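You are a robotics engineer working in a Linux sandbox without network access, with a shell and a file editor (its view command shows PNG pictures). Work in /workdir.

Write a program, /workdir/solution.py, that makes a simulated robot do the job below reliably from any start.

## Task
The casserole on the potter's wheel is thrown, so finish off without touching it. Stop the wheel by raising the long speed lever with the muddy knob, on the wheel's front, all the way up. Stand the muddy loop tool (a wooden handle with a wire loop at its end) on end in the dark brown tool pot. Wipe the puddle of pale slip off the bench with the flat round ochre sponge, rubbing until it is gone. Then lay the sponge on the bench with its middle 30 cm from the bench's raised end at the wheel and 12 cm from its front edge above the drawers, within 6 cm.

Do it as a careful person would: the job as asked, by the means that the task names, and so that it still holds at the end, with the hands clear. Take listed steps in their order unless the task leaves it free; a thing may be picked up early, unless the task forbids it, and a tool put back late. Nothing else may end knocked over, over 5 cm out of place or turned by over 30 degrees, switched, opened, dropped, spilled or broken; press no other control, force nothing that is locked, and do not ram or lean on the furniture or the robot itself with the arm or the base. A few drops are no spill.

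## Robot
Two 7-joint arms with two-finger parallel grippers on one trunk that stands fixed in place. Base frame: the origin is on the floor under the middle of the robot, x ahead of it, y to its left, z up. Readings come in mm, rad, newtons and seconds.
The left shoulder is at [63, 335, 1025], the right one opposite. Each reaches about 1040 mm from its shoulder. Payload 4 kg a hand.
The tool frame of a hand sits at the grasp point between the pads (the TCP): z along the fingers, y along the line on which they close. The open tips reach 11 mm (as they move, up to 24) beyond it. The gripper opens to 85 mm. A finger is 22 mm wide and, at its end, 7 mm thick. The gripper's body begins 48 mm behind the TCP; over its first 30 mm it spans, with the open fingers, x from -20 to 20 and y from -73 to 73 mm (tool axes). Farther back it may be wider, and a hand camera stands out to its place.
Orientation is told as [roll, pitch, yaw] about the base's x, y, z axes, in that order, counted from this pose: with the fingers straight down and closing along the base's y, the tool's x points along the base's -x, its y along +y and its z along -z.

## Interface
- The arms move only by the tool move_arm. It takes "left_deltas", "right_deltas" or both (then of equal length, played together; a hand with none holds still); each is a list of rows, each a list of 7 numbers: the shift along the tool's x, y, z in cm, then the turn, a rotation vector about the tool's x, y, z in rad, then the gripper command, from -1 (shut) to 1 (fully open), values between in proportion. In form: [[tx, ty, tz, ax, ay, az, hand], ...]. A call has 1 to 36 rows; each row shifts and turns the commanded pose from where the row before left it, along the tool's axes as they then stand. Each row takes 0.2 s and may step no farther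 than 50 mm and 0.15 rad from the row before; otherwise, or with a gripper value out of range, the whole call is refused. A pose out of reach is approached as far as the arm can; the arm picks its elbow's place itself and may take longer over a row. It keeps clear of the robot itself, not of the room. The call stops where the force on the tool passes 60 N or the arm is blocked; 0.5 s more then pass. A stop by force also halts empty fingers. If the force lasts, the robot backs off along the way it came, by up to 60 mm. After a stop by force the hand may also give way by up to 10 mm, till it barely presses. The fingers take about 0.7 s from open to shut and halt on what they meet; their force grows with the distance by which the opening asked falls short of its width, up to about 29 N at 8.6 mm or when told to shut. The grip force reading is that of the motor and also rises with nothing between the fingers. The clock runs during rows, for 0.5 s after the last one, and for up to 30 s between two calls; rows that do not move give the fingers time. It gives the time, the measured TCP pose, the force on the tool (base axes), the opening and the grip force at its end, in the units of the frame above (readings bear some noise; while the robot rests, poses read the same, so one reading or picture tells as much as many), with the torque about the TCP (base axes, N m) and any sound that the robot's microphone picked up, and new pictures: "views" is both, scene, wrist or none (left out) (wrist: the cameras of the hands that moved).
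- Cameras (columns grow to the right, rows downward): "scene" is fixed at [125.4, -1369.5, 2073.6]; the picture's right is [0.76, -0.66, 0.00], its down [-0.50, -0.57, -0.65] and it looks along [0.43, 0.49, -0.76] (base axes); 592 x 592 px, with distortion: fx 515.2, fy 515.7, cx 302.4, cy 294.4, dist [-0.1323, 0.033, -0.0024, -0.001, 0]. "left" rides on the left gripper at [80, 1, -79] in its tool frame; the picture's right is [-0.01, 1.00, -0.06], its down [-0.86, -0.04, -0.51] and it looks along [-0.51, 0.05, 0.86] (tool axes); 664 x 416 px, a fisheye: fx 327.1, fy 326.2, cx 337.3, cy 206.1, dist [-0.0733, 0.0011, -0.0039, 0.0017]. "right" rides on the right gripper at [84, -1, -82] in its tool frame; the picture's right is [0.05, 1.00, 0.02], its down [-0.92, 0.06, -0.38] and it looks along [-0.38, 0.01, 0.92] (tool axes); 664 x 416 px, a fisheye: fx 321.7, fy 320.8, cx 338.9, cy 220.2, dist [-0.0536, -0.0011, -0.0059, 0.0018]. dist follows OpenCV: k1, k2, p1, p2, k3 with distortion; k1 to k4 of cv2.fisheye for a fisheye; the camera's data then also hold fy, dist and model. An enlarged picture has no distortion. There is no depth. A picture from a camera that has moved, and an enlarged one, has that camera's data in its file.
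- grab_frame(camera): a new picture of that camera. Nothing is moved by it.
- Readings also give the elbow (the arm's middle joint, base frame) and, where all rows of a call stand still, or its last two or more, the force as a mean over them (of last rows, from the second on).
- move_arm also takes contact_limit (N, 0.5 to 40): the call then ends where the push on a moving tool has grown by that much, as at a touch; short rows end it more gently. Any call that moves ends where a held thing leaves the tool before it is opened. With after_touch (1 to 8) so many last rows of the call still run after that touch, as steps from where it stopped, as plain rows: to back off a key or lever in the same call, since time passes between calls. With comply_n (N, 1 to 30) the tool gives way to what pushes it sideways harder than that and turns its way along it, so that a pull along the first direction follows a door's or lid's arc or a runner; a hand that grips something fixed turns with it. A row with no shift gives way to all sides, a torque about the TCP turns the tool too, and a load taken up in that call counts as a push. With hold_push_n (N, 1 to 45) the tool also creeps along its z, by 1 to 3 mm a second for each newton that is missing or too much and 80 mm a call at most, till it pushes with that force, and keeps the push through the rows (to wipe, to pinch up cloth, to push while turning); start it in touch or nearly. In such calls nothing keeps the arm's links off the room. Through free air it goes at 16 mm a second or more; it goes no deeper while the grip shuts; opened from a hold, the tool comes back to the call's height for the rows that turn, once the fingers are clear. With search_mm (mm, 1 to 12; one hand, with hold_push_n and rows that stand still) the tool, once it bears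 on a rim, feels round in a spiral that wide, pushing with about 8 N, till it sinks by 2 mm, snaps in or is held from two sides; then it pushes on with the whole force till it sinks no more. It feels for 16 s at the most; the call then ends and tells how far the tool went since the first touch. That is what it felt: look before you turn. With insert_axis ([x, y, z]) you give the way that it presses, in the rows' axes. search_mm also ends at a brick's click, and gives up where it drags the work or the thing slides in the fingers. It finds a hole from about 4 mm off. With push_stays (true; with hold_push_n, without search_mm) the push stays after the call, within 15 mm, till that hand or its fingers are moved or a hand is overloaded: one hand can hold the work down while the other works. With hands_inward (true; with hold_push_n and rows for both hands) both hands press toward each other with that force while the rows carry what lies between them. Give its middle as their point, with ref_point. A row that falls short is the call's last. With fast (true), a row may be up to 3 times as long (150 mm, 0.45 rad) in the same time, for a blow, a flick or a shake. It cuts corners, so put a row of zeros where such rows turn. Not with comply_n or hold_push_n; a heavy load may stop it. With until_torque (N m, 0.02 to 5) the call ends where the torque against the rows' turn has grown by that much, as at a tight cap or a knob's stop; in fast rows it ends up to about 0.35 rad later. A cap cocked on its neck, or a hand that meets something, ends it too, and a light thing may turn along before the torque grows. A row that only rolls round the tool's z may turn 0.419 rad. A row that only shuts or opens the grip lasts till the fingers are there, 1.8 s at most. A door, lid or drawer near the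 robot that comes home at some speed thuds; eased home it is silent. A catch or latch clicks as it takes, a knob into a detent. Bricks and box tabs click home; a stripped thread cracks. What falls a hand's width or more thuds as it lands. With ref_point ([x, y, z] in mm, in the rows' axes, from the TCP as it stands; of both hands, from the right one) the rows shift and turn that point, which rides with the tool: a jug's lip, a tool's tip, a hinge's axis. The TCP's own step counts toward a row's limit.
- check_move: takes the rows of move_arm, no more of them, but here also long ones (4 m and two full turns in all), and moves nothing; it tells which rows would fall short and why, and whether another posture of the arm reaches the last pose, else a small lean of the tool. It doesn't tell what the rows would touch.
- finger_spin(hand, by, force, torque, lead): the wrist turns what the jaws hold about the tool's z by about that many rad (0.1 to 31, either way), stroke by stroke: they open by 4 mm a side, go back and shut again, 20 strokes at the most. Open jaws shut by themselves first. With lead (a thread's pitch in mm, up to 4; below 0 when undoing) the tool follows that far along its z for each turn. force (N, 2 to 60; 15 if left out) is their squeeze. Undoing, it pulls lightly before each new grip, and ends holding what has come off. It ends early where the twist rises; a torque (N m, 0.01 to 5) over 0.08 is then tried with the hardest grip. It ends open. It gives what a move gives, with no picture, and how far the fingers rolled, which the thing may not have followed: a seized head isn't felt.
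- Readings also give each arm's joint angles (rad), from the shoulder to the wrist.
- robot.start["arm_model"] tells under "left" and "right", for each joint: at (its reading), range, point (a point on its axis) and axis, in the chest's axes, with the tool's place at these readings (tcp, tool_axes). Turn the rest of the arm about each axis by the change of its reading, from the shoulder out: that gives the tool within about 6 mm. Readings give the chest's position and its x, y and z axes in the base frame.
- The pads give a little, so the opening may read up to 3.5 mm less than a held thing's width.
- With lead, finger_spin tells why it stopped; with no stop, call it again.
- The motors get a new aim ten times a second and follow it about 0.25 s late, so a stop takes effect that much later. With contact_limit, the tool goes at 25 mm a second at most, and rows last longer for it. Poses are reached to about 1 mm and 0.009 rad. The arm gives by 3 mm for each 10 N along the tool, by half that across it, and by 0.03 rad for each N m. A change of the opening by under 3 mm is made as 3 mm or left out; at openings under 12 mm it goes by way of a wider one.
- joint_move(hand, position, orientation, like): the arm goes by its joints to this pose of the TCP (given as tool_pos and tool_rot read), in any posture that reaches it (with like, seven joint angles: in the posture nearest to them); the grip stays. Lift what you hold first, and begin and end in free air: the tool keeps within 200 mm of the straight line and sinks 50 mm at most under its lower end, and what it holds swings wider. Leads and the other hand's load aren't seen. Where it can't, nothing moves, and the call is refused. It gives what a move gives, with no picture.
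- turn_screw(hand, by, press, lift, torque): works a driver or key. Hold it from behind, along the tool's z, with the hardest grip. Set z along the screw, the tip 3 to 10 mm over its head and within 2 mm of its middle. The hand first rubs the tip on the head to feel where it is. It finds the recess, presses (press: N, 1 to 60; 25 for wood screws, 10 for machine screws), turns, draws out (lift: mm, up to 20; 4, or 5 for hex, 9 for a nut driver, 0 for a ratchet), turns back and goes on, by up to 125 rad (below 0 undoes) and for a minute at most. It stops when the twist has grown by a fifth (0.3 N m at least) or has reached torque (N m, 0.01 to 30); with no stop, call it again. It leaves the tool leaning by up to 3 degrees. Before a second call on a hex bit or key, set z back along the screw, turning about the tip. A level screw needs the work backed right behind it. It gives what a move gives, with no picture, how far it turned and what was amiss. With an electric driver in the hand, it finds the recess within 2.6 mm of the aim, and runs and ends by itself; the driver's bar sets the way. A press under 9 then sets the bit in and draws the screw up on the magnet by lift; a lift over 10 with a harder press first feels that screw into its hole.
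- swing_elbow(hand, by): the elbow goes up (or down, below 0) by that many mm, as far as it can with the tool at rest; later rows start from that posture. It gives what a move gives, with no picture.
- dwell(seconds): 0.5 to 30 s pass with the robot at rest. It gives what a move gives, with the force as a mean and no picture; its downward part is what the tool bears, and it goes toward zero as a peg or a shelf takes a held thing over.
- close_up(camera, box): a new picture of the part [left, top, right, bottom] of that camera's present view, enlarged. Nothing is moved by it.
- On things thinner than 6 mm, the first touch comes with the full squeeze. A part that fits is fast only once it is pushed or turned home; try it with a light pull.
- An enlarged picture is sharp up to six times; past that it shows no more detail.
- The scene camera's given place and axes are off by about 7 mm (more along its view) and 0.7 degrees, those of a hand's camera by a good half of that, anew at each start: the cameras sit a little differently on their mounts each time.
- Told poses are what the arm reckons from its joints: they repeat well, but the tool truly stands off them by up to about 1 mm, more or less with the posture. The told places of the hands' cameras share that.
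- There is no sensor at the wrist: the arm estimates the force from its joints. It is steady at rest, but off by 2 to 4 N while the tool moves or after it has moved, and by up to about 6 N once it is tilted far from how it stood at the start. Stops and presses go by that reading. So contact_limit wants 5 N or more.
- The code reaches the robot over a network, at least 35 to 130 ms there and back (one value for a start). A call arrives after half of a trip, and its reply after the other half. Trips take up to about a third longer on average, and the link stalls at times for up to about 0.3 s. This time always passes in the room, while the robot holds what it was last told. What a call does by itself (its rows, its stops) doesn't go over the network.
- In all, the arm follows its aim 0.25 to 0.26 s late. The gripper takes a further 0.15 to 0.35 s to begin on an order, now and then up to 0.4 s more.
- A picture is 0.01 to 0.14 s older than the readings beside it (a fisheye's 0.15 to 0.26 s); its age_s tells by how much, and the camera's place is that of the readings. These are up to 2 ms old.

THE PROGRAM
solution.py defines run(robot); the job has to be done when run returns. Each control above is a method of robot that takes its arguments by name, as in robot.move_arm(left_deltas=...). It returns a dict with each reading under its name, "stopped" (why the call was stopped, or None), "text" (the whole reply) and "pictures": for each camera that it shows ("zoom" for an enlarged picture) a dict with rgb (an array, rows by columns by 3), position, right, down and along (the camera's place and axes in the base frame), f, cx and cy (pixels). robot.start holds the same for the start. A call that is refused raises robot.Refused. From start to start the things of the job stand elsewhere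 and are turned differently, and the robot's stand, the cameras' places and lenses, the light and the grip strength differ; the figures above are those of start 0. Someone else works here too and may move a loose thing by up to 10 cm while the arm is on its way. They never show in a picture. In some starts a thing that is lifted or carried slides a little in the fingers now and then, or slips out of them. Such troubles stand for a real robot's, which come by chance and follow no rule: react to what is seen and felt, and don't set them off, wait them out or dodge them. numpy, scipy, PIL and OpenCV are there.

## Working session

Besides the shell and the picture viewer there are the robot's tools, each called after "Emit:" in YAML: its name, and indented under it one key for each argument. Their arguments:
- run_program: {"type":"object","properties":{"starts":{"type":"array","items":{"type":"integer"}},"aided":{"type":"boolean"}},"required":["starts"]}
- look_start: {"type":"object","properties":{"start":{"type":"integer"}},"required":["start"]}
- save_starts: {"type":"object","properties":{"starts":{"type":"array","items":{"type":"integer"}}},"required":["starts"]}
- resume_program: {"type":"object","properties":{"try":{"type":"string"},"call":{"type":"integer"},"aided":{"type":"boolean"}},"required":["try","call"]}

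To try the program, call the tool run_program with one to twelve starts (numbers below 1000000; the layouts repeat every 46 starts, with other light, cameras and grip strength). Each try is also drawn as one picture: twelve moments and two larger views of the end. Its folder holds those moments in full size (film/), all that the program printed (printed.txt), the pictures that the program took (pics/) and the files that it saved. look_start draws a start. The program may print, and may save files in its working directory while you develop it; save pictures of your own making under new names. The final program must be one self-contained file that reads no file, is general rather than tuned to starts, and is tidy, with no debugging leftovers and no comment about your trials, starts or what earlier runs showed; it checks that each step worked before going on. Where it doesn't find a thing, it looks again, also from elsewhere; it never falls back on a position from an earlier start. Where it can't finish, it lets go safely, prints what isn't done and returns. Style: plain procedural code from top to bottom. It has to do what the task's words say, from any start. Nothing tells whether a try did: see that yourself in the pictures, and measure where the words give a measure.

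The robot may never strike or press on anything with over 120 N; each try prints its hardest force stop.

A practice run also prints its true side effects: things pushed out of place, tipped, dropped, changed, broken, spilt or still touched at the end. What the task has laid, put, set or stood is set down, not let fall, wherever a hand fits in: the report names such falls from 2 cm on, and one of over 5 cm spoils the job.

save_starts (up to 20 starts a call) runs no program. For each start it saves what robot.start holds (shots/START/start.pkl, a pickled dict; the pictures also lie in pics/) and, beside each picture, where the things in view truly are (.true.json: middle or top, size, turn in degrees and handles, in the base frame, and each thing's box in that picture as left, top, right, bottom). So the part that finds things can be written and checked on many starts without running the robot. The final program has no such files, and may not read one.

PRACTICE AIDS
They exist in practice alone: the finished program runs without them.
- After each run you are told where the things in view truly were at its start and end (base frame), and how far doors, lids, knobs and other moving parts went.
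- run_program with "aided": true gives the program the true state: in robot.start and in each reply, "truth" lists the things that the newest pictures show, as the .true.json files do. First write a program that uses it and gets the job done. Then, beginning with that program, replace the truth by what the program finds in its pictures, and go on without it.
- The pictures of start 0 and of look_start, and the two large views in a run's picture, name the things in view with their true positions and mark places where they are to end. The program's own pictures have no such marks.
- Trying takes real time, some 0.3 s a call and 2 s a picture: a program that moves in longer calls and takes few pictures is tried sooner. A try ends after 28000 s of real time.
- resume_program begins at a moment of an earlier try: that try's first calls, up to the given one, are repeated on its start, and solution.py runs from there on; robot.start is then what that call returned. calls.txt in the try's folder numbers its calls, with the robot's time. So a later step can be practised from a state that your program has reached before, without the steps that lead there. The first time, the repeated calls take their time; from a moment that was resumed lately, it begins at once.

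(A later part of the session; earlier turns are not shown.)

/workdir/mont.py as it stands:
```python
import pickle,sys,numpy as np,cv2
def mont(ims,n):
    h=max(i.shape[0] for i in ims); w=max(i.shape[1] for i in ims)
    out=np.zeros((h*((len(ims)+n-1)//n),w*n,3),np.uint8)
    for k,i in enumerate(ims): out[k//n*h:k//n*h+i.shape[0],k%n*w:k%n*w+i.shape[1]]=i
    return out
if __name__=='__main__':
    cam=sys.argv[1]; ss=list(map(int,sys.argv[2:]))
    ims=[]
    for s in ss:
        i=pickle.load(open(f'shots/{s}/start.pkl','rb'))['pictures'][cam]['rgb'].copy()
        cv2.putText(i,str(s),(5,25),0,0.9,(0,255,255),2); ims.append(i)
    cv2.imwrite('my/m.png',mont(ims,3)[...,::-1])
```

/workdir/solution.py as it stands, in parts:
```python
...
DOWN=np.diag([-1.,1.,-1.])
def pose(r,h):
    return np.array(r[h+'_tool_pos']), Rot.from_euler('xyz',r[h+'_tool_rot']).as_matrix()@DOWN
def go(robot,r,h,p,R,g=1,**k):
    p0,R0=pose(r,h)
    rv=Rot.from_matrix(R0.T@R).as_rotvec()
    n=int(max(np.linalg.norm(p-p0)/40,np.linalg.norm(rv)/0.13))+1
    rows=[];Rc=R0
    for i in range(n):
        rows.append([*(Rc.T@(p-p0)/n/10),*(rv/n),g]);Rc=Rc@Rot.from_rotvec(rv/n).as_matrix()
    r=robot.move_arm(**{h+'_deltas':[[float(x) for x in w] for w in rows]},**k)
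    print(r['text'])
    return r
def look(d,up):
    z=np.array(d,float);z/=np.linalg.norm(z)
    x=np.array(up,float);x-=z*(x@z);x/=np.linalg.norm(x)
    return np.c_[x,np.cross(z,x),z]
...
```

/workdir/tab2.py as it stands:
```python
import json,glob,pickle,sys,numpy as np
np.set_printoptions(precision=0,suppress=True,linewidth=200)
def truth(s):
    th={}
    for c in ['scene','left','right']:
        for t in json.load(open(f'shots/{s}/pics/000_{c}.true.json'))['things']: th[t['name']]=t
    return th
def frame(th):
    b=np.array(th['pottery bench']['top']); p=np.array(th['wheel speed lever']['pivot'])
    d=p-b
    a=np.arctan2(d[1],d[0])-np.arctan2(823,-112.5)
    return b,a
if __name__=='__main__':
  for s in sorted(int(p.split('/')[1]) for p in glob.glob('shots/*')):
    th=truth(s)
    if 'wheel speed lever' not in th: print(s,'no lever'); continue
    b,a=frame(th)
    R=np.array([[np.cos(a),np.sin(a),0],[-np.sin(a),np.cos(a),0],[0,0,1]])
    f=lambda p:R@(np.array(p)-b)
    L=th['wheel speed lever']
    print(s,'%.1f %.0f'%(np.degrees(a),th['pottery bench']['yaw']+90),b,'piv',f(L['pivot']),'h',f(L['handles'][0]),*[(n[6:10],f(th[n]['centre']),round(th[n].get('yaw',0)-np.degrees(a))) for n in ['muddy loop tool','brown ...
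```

View /workdir/my/m.png

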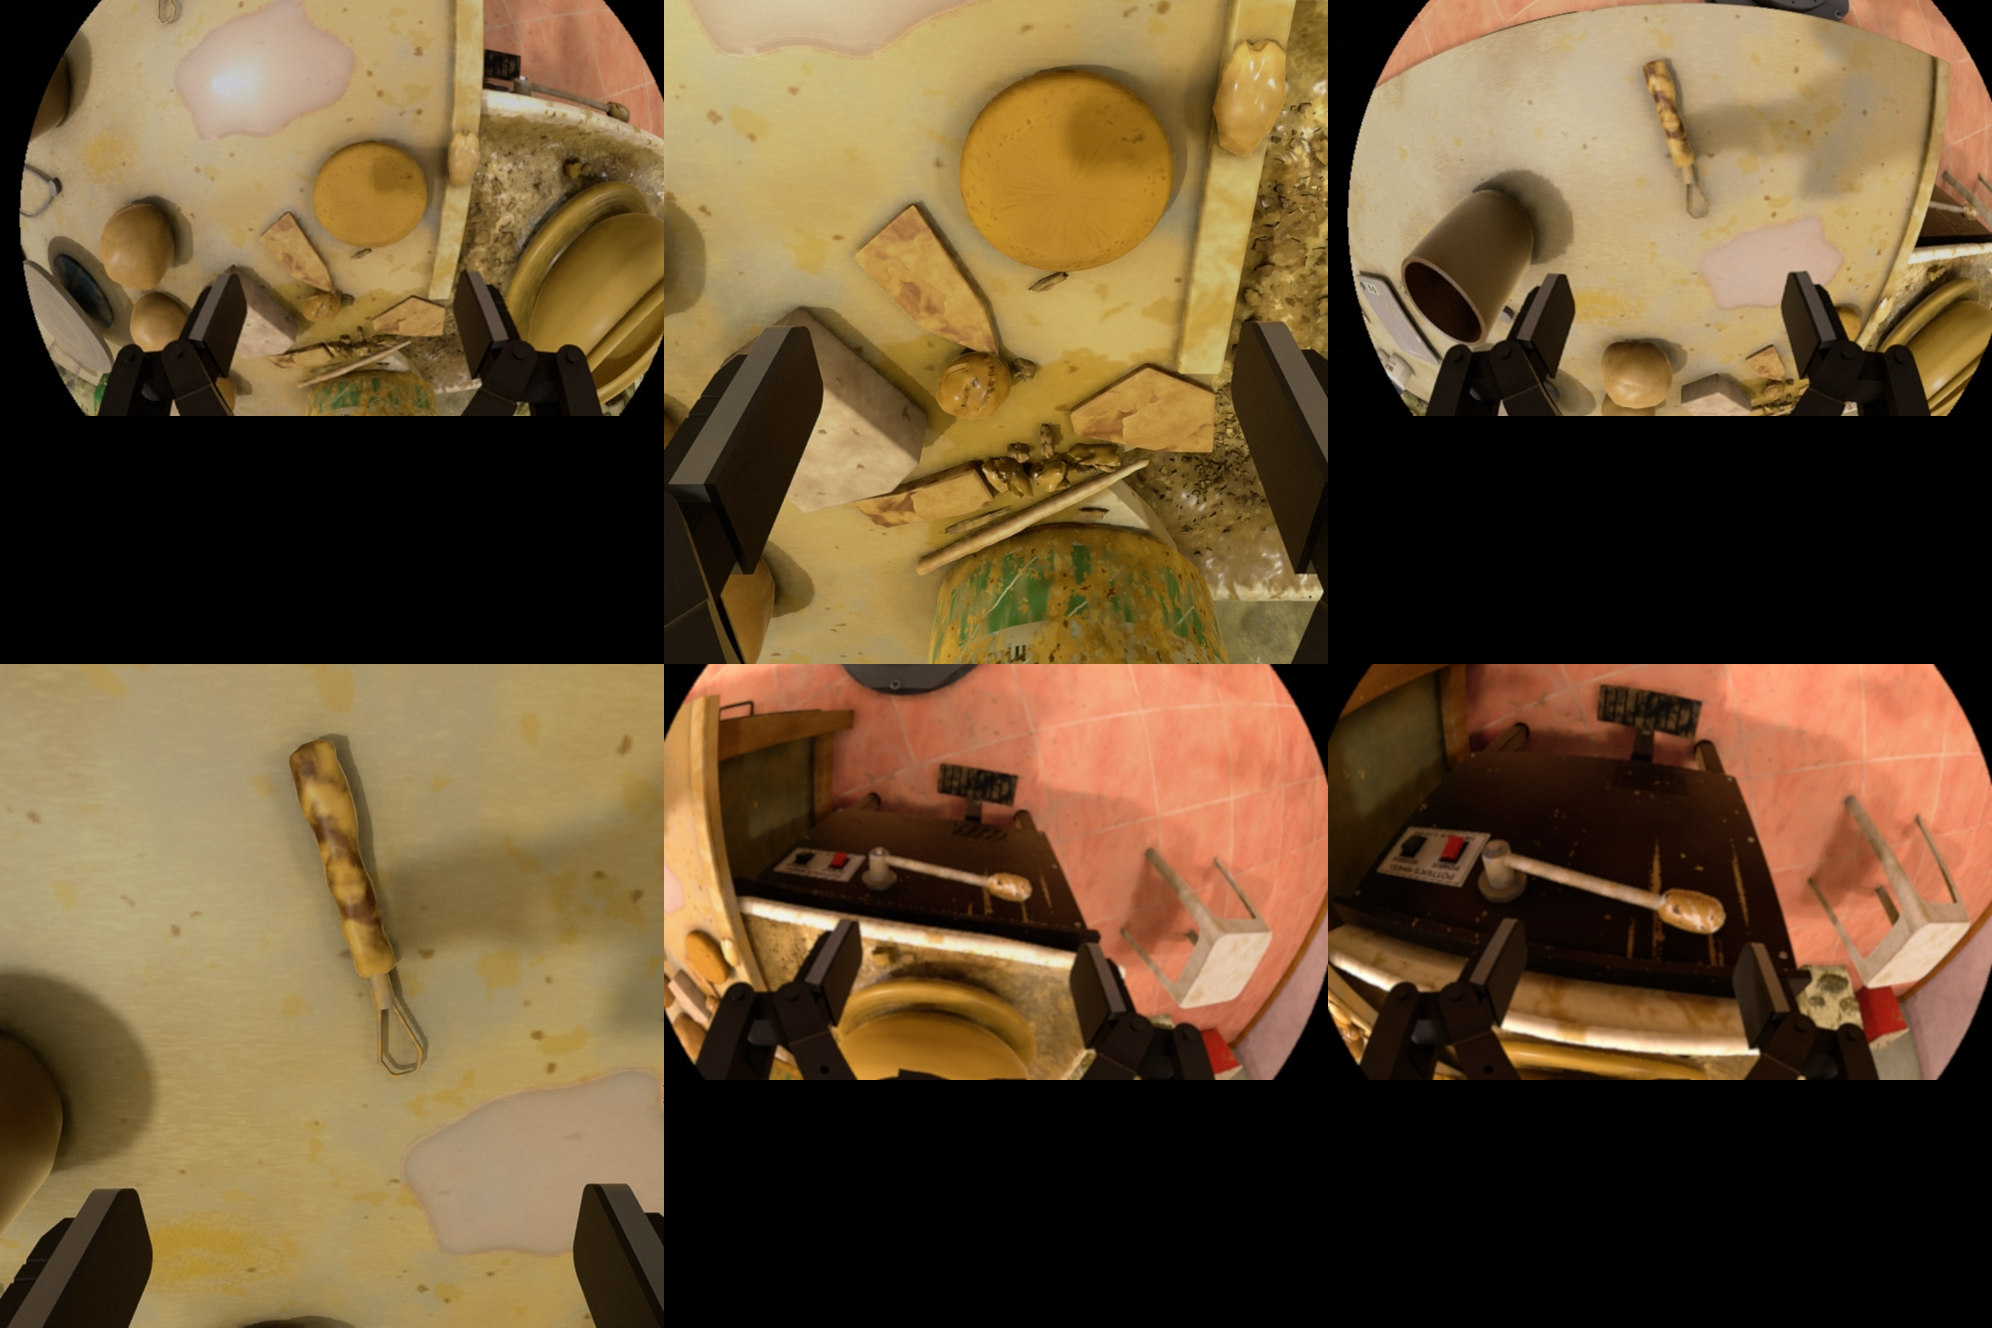

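View /workdir/runs/004_start1/film.png

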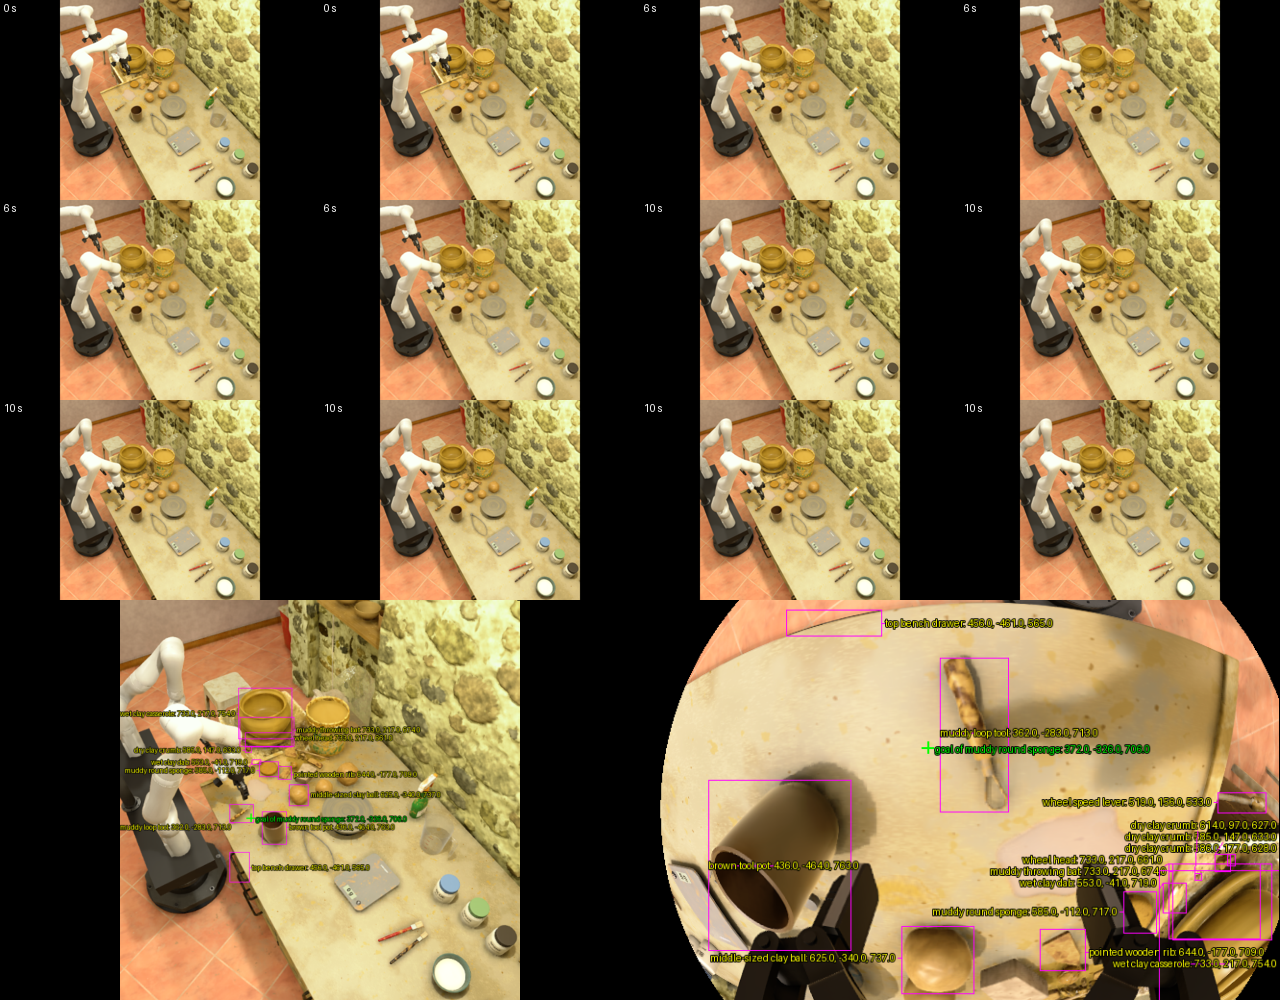

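```bash
cd /workdir; cat > geo.py <<'E'
import numpy as np,cv2,json,pickle
from tab2 import truth,frame
from mont import mont
np.set_printoptions(precision=1,suppress=True,linewidth=200)
def project(c,P):
    Q=(np.asarray(P,float)-c['position'])@np.array([c['right'],c['down'],c['along']]).T
    x,y,z=Q[...,0],Q[...,1],Q[...,2]
    m=c.get('model'); k=c.get('dist')
    if m=='fisheye':
        r=np.hypot(x,y)+1e-9; t=np.arctan2(r,z); t2=t*t
        s=t*(1+t2*(k[0]+t2*(k[1]+t2*(k[2]+t2*k[3]))))/r
        u,v=x*s,y*s
    else:
        z=np.maximum(z,1e-3);u,v=x/z,y/z
        if m=='radial':
            r2=u*u+v*v; s=1+r2*(k[0]+r2*(k[1]+r2*k[4]))
            u,v=u*s+2*k[2]*u*v+k[3]*(r2+2*u*u),v*s+k[2]*(r2+2*v*v)+2*k[3]*u*v
    return np.stack([c['cx']+c['f']*u,c['cy']+c.get('fy',c['f'])*v],-1)
def ray(c,uv):
    uv=np.asarray(uv,float)
    u=(uv[...,0]-c['cx'])/c['f'];v=(uv[...,1]-c['cy'])/c.get('fy',c['f'])
    m=c.get('model'); k=c.get('dist')
    if m=='fisheye':
        d=np.hypot(u,v)+1e-9;t=d.copy()
        for _ in range(12):
            t2=t*t;t=d/(1+t2*(k[0]+t2*(k[1]+t2*(k[2]+t2*k[3]))))
        q=np.stack([u/d*np.sin(t),v/d*np.sin(t),np.cos(t)],-1)
    else:
        if m=='radial':
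            a,b=u,v
            for _ in range(12):
                r2=u*u+v*v; s=1+r2*(k[0]+r2*(k[1]+r2*k[4]))
                u,v=(a-2*k[2]*u*v-k[3]*(r2+2*u*u))/s,(b-k[2]*(r2+2*v*v)-2*k[3]*u*v)/s
        q=np.stack([u,v,np.ones_like(u)],-1);q/=np.linalg.norm(q,axis=-1,keepdims=True)
    return q@np.array([c['right'],c['down'],c['along']])
def bench(s):
    b,a=frame(truth(s))
    R=np.array([[np.cos(a),-np.sin(a),0],[np.sin(a),np.cos(a),0],[0,0,1]])
    return b+R@[-350,680,0],R
def inb(c,B):
    o,R=B;c=dict(c)
    c['position']=R.T@(c['position']-o)
    for k in('right','down','along'):c[k]=R.T@c[k]
    return c
def ortho(c,x0,x1,y0,y1,z=0,res=1,grid=50):
    X,Y=np.meshgrid(np.arange(x0,x1,res),np.arange(y0,y1,res),indexing='ij')
    uv=project(c,np.stack([X,Y,X*0+z],-1)).astype(np.float32)
    im=cv2.remap(c['rgb'],uv[...,0],uv[...,1],cv2.INTER_CUBIC)
    if grid:
        for x in range(int(np.ceil(x0/grid))*grid,x1,grid):
            for y in range(int(np.ceil(y0/grid))*grid,y1,grid):
                cv2.drawMarker(im,(int((y-y0)/res),int((x-x0)/res)),(0,0,255),0,5)
            cv2.putText(im,str(x),(0,int((x-x0)/res)),0,0.4,(0,0,255))
        for y in range(int(np.ceil(y0/grid))*grid,y1,grid): cv2.putText(im,str(y),(int((y-y0)/res),10),0,0.4,(0,0,255))
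    return im
def tri(*obs):
    A=np.zeros((3,3));b=np.zeros(3)
    for c,uv in obs:
        d=ray(c,uv);M=np.eye(3)-np.outer(d,d);A+=M;b+=M@c['position']
    return np.linalg.solve(A,b)
def save(im,n='my/m.png'): cv2.imwrite(n,im[...,::-1])
E
python -c "
from geo import *
B=bench(1)
v=[inb(c,B) for c in pickle.load(open('runs/004_start1/views.pkl','rb'))]
for c in v: print(c['position'])
ims=[ortho(v[1],250,450,-180,20,0,1/3,20),ortho(v[1],250,450,-180,20,15,1/3,20),ortho(v[3],20,220,-360,-160,8,1/3,20),ortho(v[2],-50,550,-550,50,0,1),ortho(v[0],-50,550,-550,50,0,1),ortho(v[4],0,600,-50,550,-50,1)]
save(mont(ims,3))
print('knob',tri((v[4],(1008-664,886-664)),(v[5],(1692-1328,912-664))))
print('knob tip',tri((v[4],(1031-664,890-664)),(v[5],(1725-1328,917-664))))
print('knob base',tri((v[4],(988-664,881-664)),(v[5],(1659-1328,903-664))))
print('pivot',tri((v[4],(877-664,852-664)),(v[5],(1495-1328,849-664))))
print(project(v[4],[237.5,326,-142.5]),project(v[5],[237.5,326,-142.5]))
for u in range(280,400,20): print('rim',tri((v[4],(950-664,942-664)),(v[5],(u,1036-664+(u-280)*0.1))))
"
```

```text
[221.9 -96.6 235.6]
[221.9 -96.5 235.6]
[  44.2 -258.1  234.1]
[  44.2 -258.1  234.1]
[ 30.5 271.5 226.1]
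[ 32.1 269.8  29.9]
knob [ 232.4  324.9 -140.2]
knob tip [ 234.9  354.4 -140.5]
knob base [ 231.4  298.7 -145.2]
pivot [ 227.6  144.9 -182.5]
[343.6 224.7] [364.5 249.6]
rim [248.  265.6 -37.2]
rim [244.9 272.1 -35.2]
rim [238.1 278.2 -30.6]
rim [228.4 283.6 -24. ]
rim [216.7 288.  -16.1]
rim [204.  291.5  -7.4]
```

View /workdir/my/m.png

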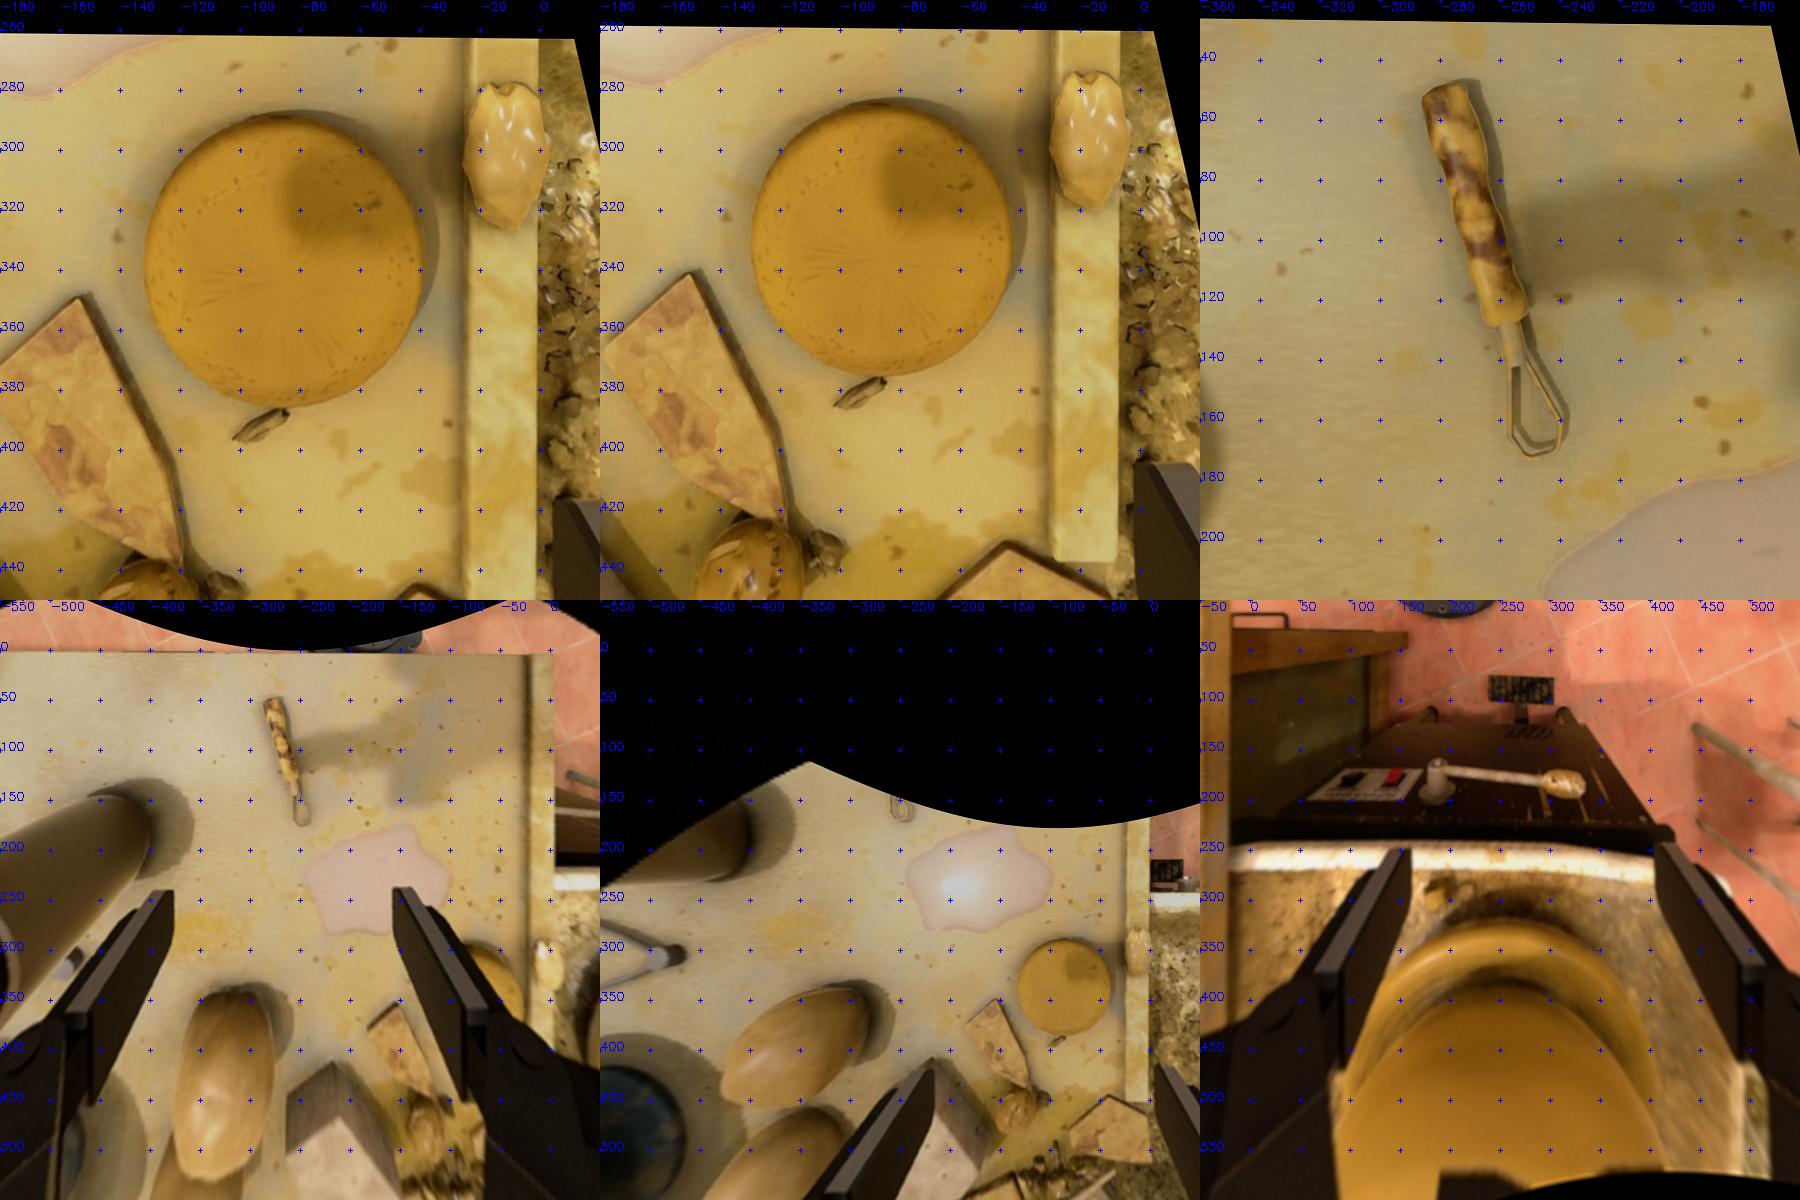

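```bash
cd /workdir; sed -n '1,/^def run/p' solution.py | sed '$d' | sed "s/    print(r\['text'\])/    print(r['stopped'],r[h+'_tool_pos'],r[h+'_joint angles'],r[h+'_contact_force'],r[h+'_gripper_width'],r[h+'_gripper_force'])/" > head0.py; cp head0.py solution.py; cat >> solution.py <<'E'
def box(c,P,half):
    Q=(P-c['position'])@np.array([c['right'],c['down'],c['along']]).T
    u=c['cx']+c['f']*Q[0]/Q[2];v=c['cy']+c['f']*Q[1]/Q[2];h=half*c['f']/Q[2]
    return [int(max(0,u-h)),int(max(0,v-h)),int(min(591,u+h)),int(min(591,v+h))]
def run(robot):
    r=robot.start;c=r['pictures']['scene']
    out=[]
    r=go(robot,r,'left',np.array([300,450,1100.]),DOWN)
    p=np.array([600,0,900.])
    d=c['position']-p;d/=np.linalg.norm(d)
    z=np.array([0,0,-1.]);z-=d*(z@d);z/=np.linalg.norm(z)
    for x,g in[(np.cross(d,z),1),(d,1),(d,0.4),(d,-0.65),(-np.cross(d,z),-1)]:
        R=look(z,x)
        r=go(robot,r,'right',p,R,g)
        r=go(robot,r,'right',p,R,g)
        zz=robot.close_up(camera='scene',box=box(c,p-z*90,170))
        out.append((zz['pictures']['zoom'],pose(r,'right'),r['right_gripper_width']))
    pickle.dump(out,open('views.pkl','wb'))
    r=go(robot,r,'right',np.array([500,-300,1000.]),look([0,0,-1],[1,0,0]),1)
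    print(robot.check_move(right_deltas=[[30,0,0,0,0,0,1],[30,0,0,0,0,0,1]]))
    print(robot.check_move(right_deltas=[[3,0,0,0,0,0,1],[3,0,0,0,0,0,1]]))
    out=[]
    print(robot.joint_move(hand='left',position=[560,380,800],orientation=list(Rot.from_matrix(look([.7,0,-.7],[0,0,1])@DOWN.T).as_euler('xyz')))['text'])
    r=robot.grab_frame(camera='left');print(r.keys());out.append(r['pictures']['left'])
    r=robot.dwell(seconds=.5)
    r=go(robot,r,'left',np.array([600,330,620.]),look([1,0,-.4],[0,0,1]),views='wrist');out.append(r['pictures']['left'])
    r=go(robot,r,'left',np.array([660,450,680.]),look([.4,-1,-.6],[0,0,1]),views='wrist');out.append(r['pictures']['left'])
    pickle.dump(out,open('views2.pkl','wb'))
E
```

```text
(no output)
```

Emit:
run_program:
  starts: [7]

```text
start 7: the program ran to its end; ended at 38 s after 24 calls; force stops 0; side effects: none; picture: runs/005_start7/film.png
truly, at the start (base frame, mm): wheel speed lever middle [703.0, 174.0, 535.0], turned to 20.0 degrees (shut 0.0, open 30.0); muddy loop tool middle [439.0, -316.0, 716.0], turned -120.0 degrees; brown tool pot middle [610.0, -345.0, 766.0], turned 69.0 degrees; muddy round sponge middle [750.0, -98.0, 720.0]; pottery bench top [718.0, -696.0, 708.0], turned -95.0 degrees; middle-sized clay ball middle [773.0, -329.0, 739.0]
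truly, at the end (base frame, mm): wheel speed lever middle [703.0, 174.0, 535.0], turned to 20.0 degrees (shut 0.0, open 30.0); muddy loop tool middle [439.0, -316.0, 716.0], turned -120.0 degrees; brown tool pot middle [610.0, -345.0, 766.0], turned 69.0 degrees; muddy round sponge middle [750.0, -98.0, 720.0]; pottery bench top [718.0, -696.0, 708.0], turned -95.0 degrees; dry clay crumb middle [772.0, 190.0, 630.0], turned -95.0 degrees; dry clay crumb middle [769.0, 160.0, 636.0], turned -75.0 degrees; muddy throwing bat middle [921.0, 220.0, 676.0], turned -38.0 degrees; wheel head middle [921.0, 220.0, 664.0], turned to 36777.2 degrees (shut 0.0, open 360.0); wet clay casserole middle [921.0, 220.0, 756.0]; middle-sized clay ball middle [773.0, -329.0, 739.0]; dry clay crumb middle [777.0, 73.0, 630.0], turned -85.0 degrees; dry clay crumb middle [819.0, 72.0, 629.0], turned -25.0 degrees; calliper leg middle [661.0, -576.0, 717.0], turned to 0.0 degrees (shut 0.0, open 70.0); dry clay crumb middle [864.0, 74.0, 631.0], turned -45.0 degrees; dry clay crumb middle [825.0, 50.0, 630.0], turned 5.0 degrees
truly, parts that move: wheel speed lever turns from 0 (shut) to 30 (open) degrees: 20 at the start, 20 to 20 on the way, 20 at the end; calliper leg turns from 0 (shut) to 70 (open) degrees: 0 at the start, 0 to 0 on the way, 0 at the end; wheel head turns from 0 (shut) to 360 (open) degrees: 32541.6 at the start, 32541.6 to 36777.2 on the way, 36777.2 at the end; wheel power switch turns from 0 (shut) to 24 (open) degrees: 24 at the start, 24 to 24 on the way, 24 at the end; wheel reverse switch turns from 0 (shut) to 24 (open) degrees: -0 at the start, -0 to -0 on the way, -0 at the end
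 0.2, 900.2] [-0.216, 0.988, -0.958, 1.41, 0.229, 0.716, 2.594] [-3.1, 2.2, 0.7] 85.3 0.0
None [599.8, -0.0, 900.4] [-0.059, 0.848, -0.579, 1.424, -0.293, 0.717, 1.405] [-2.9, 2.9, 0.6] 85.3 0.0
None [599.9, -0.1, 900.5] [-0.059, 0.848, -0.581, 1.426, -0.291, 0.717, 1.407] [-3.1, 3.1, 0.3] 85.3 0.1
None [600.1, -0.4, 898.9] [-0.059, 0.85, -0.581, 1.426, -0.291, 0.716, 1.408] [-1.6, 2.7, 0.1] 59.2 0.1
None [600.0, -0.5, 900.2] [-0.059, 0.855, -0.581, 1.41, -0.29, 0.738, 1.408] [-2.9, 3.2, 1.1] 59.2 0.1
None [600.8, 0.4, 899.9] [-0.052, 0.85, -0.576, 1.417, -0.288, 0.726, 1.398] [-2.9, 2.8, 1.4] 15.0 0.0
None [600.1, 0.3, 900.1] [-0.052, 0.848, -0.576, 1.419, -0.288, 0.726, 1.398] [-1.7, 4.3, 1.5] 15.0 0.0
None [600.0, 0.2, 900.2] [0.133, 0.775, -0.216, 1.443, -0.679, 0.805, 0.106] [-2.8, 2.2, 1.1] 0.0 20.5
None [600.0, 0.2, 900.0] [0.14, 0.78, -0.208, 1.422, -0.665, 0.831, 0.091] [-1.5, 3.3, 0.8] 0.0 19.7
None [499.4, -300.7, 1000.9] [0.145, 0.349, 0.108, 1.581, -0.037, 1.211, -0.03] [-2.2, 1.6, 0.9] 85.3 0.1
{'stopped': None, 'text': 'right hand would fall short: row 1, 2 (row 1: joint 4 at its end (1 is at the shoulder); short by 61.0 mm and 0.0 rad; no clear posture reaches the last pose from here)', 'right hand would fall short': 'row 1, 2 (row 1: joint 4 at its end (1 is at the shoulder); short by 61.0 mm and 0.0 rad; no clear posture reaches the last pose from here)', 'pictures': {}}
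{'stopped': None, 'text': 'every row is in reach', 'every row is in reach': '', 'pictures': {}}
time_s: 32.6
left_tool_pos: [559.8, 380.3, 800.5]
left_tool_rot: [-0.005, 0.789, 3.135]
left_contact_force: [-1.9, 1.3, -0.6]
left_moment: [0.02, -0.3, -0.02]
left_gripper_width: 85.3
left_gripper_force: 0.0
left_joint angles: [-0.468, 0.803, -0.386, 2.389, -0.084, -0.785, 0.393]
left_elbow: [326.1, 470.9, 1318.8]
right_tool_pos: [499.4, -299.9, 1000.4]
right_tool_rot: [0.004, 0.003, -3.14]
right_contact_force: [-2.9, 0.3, -0.6]
right_moment: [0.07, -0.52, -0.24]
right_gripper_width: 85.3
right_gripper_force: 0.2
right_joint angles: [0.145, 0.349, 0.108, 1.58, -0.035, 1.211, -0.03]
right_elbow: [203.8, -314.0, 1420.0]
chest position: [-0.0, -0.1, 1024.7]
chest axes: [[1.0, 0.0, 0.0], [0.0, 1.0, 0.0], [0.0, 0.0, 1.0]]
dict_keys(['stopped', 'text', 'taken', 'pictures'])
None [599.5, 329.1, 619.7] [-0.302, 1.676, -0.278, 2.072, 0.19, -1.707, 0.408] [-1.5, 1.8, -0.2] 85.3 0.1
None [659.7, 450.4, 679.6] [-0.517, 1.477, 0.302, 0.979, 1.815, -1.503, -0.634] [-1.2, 2.0, -2.0] 85.3 0.1
```

```bash
cd /workdir; python -c "
from geo import *
v=pickle.load(open('runs/005_start7/views.pkl','rb'))
ims=[]
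for i,(c,(p,R),w) in enumerate(v):
    a=R[:,0] if i in(0,4) else R[:,1]
    F=np.c_[R[:,2],a,np.cross(R[:,2],a)]
    ims.append(ortho(inb(c,(p,F)),-260,60,-140,140,0,.5,20))
v=pickle.load(open('runs/005_start7/views2.pkl','rb'))
save(mont(ims,3))
save(mont([c['rgb'] for c in v],3),'my/m2.png')
"
```

```text
(no output)
```

View /workdir/my/m.png

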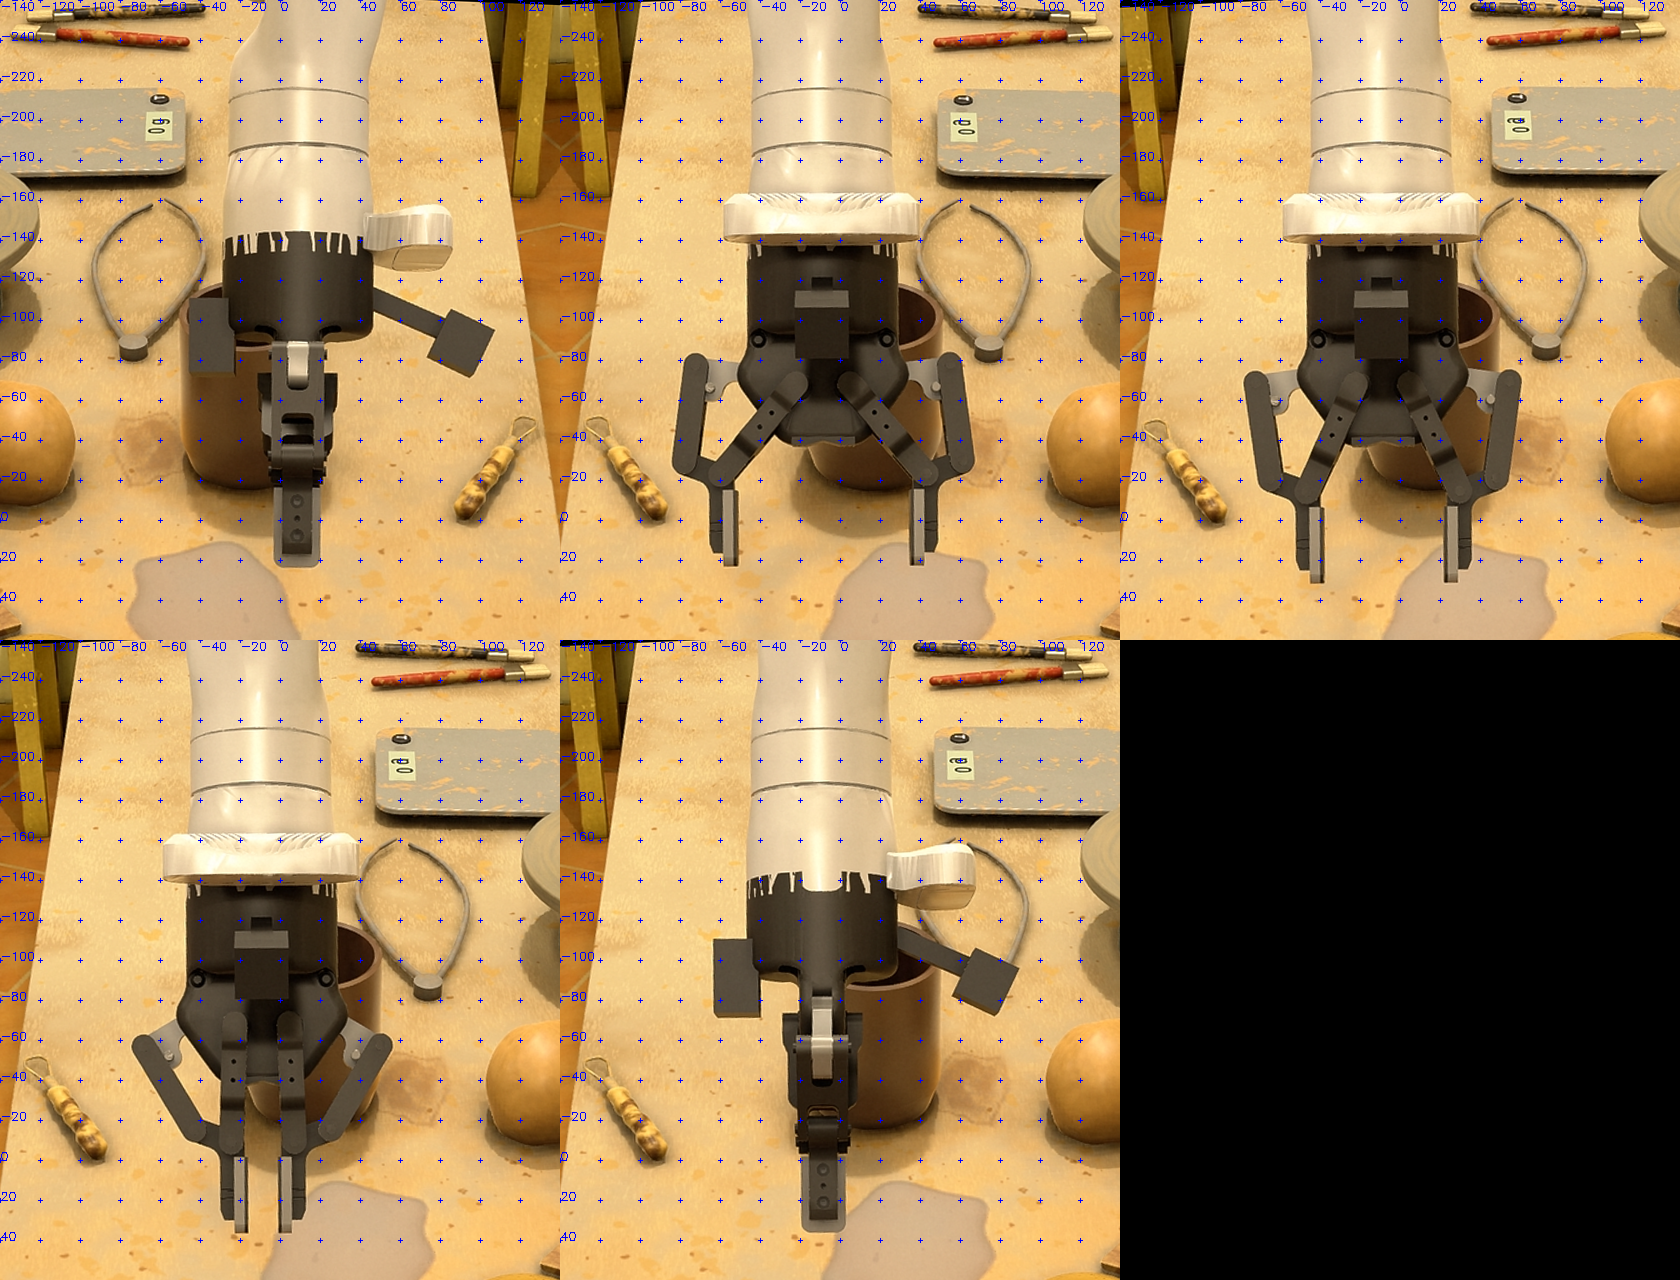

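View /workdir/my/m2.png

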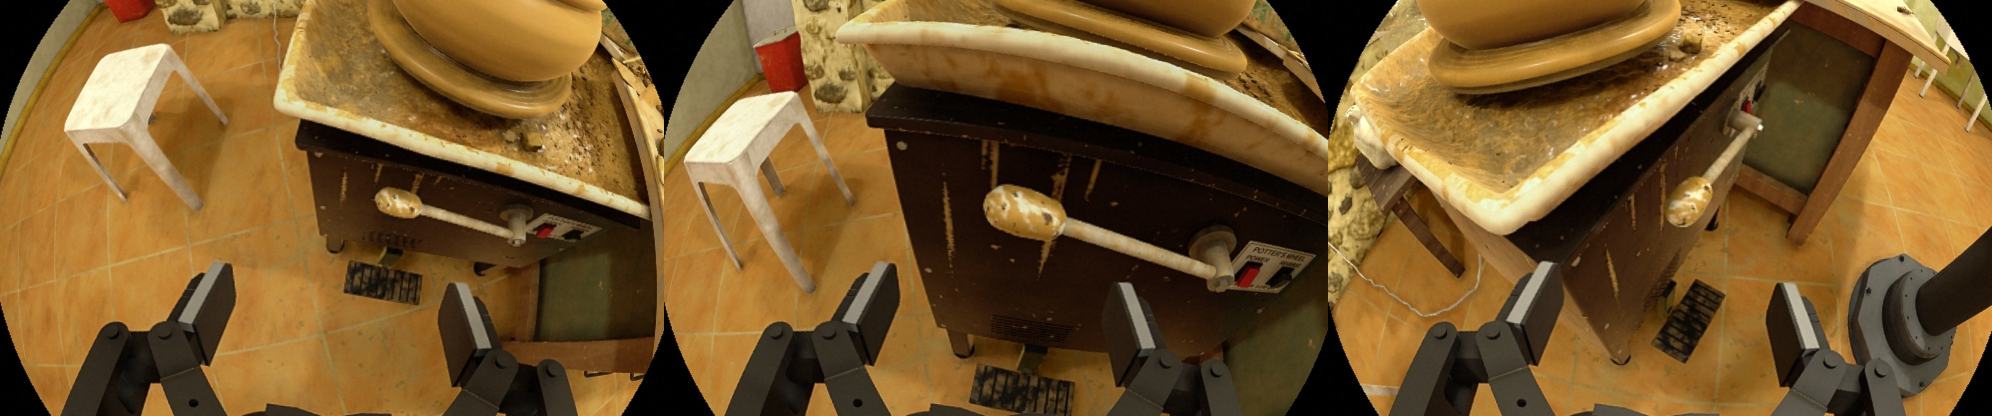

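```bash
cd /workdir; python -c "
from geo import *
B=bench(7)
a,b,c=[inb(c,B) for c in pickle.load(open('runs/005_start7/views2.pkl','rb'))]
print('tray corner',tri((a,(280,104)),(b,(840-664,33)),(c,(1498-1328,220))))
print('housing top corner',tri((a,(297,140)),(b,(867-664,115)),(c,(1523-1328,268))))
print('hub base',tri((a,(516,216)),(b,(1212-664,246)),(c,(1738-1328,119))))
print('hub tip',tri((a,(516,241)),(b,(1222-664,284)),(c,(1759-1328,127))))
print('knob',tri((a,(399,203)),(b,(1024-664,213)),(c,(1690-1328,201))))
print('knob tip',tri((a,(376,197)),(b,(983-664,203))), 'base',tri((a,(421,208)),(b,(1065-664,222))))
print('knob top/bot',tri((a,(400,188)),(b,(1028-664,187))),tri((a,(397,218)),(b,(1020-664,238))))
print('stool',tri((a,(65,130)),(b,(686-664,160))),tri((a,(126,127)),(b,(738-664,155))))
print('red',tri((a,(544,230)),(b,(1249-664,275))))
o,R=bench(1)
for n,p in dict(cass=[733,217,754],ball=[625,-340,737],rib=[644,-177,709],block=[714,-238,723],dab=[553,-41,719]).items(): print(n,R.T@(p-o))
S={s:inb(pickle.load(open(f'shots/{s}/start.pkl','rb'))['pictures']['scene'],bench(s)) for s in (0,4,7,8,3)}
print('bucket top',tri((S[4],(141,110)),(S[8],(36,193)),(S[0],(295,163))))
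print('cass top',tri((S[4],(66,257)),(S[8],(78,367)),(S[0],(205,168))))
print('banding',tri((S[4],(341,109)),(S[8],(187,101)),(S[0],(350,283))))
print('big ball',tri((S[4],(243,126)),(S[8],(115,163)),(S[0],(332,238))))
print('small ball',tri((S[4],(280,154)),(S[8],(167,168)),(S[0],(310,260))))
print('spray top',tri((S[7],(15,88)),(S[8],(80,12)),(S[0],(444,220))))
ims=[ortho(S[8],-100,900,-900,600,z,2,100) for z in(0,120,220)]
R={s:pickle.load(open(f'shots/{s}/start.pkl','rb'))['pictures']['scene'] for s in (0,3,7,8,6,2)}
print('plate corner FR',tri((R[0],(114,401)),(R[7],(409,154)),(R[8],(487,221)),(R[6],(1318-1184,918-592))))
save(mont(ims,2))
"
cp head0.py solution.py; cat >> solution.py <<'E'
def T(r,n):
    return [t for t in r['truth'] if t['name']==n]
def run(robot):
    r=robot.start
    b=np.array(T(r,'pottery bench')[0]['top']);p=np.array(T(r,'wheel speed lever')[0]['pivot']);d=p-b
    a=np.arctan2(d[1],d[0])-np.arctan2(823,-112.5);RB=Rot.from_euler('z',a).as_matrix();o=b+RB@[-350,680,0]
    W=lambda p:o+RB@np.array(p,float)
    R=RB@look([1,0,-.5],[0,0,1]);z=R[:,2]
    r=robot.joint_move(hand='left',position=list(W([120,300,60])),orientation=list(Rot.from_matrix(R@DOWN.T).as_euler('xyz')))
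    r=go(robot,r,'left',W([237,280,-190])-z*70,R,-.8)
    r=go(robot,r,'left',W([237,280,-190])-z*8,R,-.8,views='wrist')
    for zz in (-170,-150,-130,-115,-105,-100):
        r=go(robot,r,'left',W([237,280-(zz+190)*.2,zz])-z*8,R,-.8,contact_limit=20,views='wrist')
        print(zz,RB.T@(r['left_tool_pos']+z*8-o),T(r,'wheel speed lever'), [l for l in r['text'].split('\n') if 'sound' in l])
    r=go(robot,r,'left',r['left_tool_pos']-z*70+[0,0,-10],R,-.8,views='wrist')
    r=go(robot,r,'left',W([100,300,100]),R,-.8,views='wrist')
    print(T(r,'wheel speed lever'),T(r,'wheel head'))
    R=RB@look([0,0,-1],[1,0,0])
    r=go(robot,r,'right',W([220,-200,300]),RB@look([0,0,-1],[0,1,0]))
    r=go(robot,r,'right',W([327.7,-82,120]),R,views='wrist')
    r=go(robot,r,'right',W([327.7,-82,45]),R,views='wrist')
    r=go(robot,r,'right',W([327.7,-82,22]),R,views='wrist',contact_limit=15)
    print(T(r,'muddy round sponge'))
    for g in (.8,.6,.4,.2):
        r=go(robot,r,'right',W([327.7,-82,24]),R,g,views='wrist')
        print(T(r,'muddy round sponge'))
    r=go(robot,r,'right',W([327.7,-82,80]),R,.2,views='wrist')
    print(T(r,'muddy round sponge'))
    r=go(robot,r,'right',W([230,-170,45]),R,.2,views='wrist')
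    r=go(robot,r,'right',W([230,-170,15]),R,.2,views='wrist',contact_limit=8)
    print(T(r,'muddy round sponge'),r['text'])
    r=robot.move_arm(right_deltas=[[0,1,0,0,0,0,.2]]*4+[[0,-1,0,0,0,0,.2]]*8,hold_push_n=6,views='wrist')
    print(T(r,'muddy round sponge'),r['text'])
    r=go(robot,r,'right',W([170,-170,180]),R,.2,views='both')
    print(r['truth'])
E
```

```text
tray corner [272.6 464.7 -32.3]
housing top corner [ 287.4  462.2 -110.2]
hub base [ 262.9  158.2 -171.9]
hub tip [ 231.8  149.5 -180.1]
knob [ 238.4  330.8 -142.5]
knob tip [ 239.4  359.1 -142.4] base [ 237.4  303.7 -145.7]
knob top/bot [ 253.1  332.4 -134.9] [ 221.   330.9 -149.4]
stool [ 375.4 1174.2 -292.2] [ 378.3  883.4 -268.7]
red [ 268.4   74.3 -213.1]
cass [469.4 249.6  48. ]
ball [ 372.6 -309.5   31. ]
rib [ 388.3 -146.1    3. ]
block [ 459.5 -205.7   17. ]
dab [294.6 -12.   13. ]
bucket top [638.5 -63.9 244.2]
cass top [451.3 250.9 159.6]
banding [ 476.4 -511.2   79.5]
big ball [ 608.4 -298.    52.6]
small ball [ 477.5 -317.    43.4]
spray top [ 788.  -629.5  220.4]
plate corner FR [ 173.3 -439.2  742. ]
```

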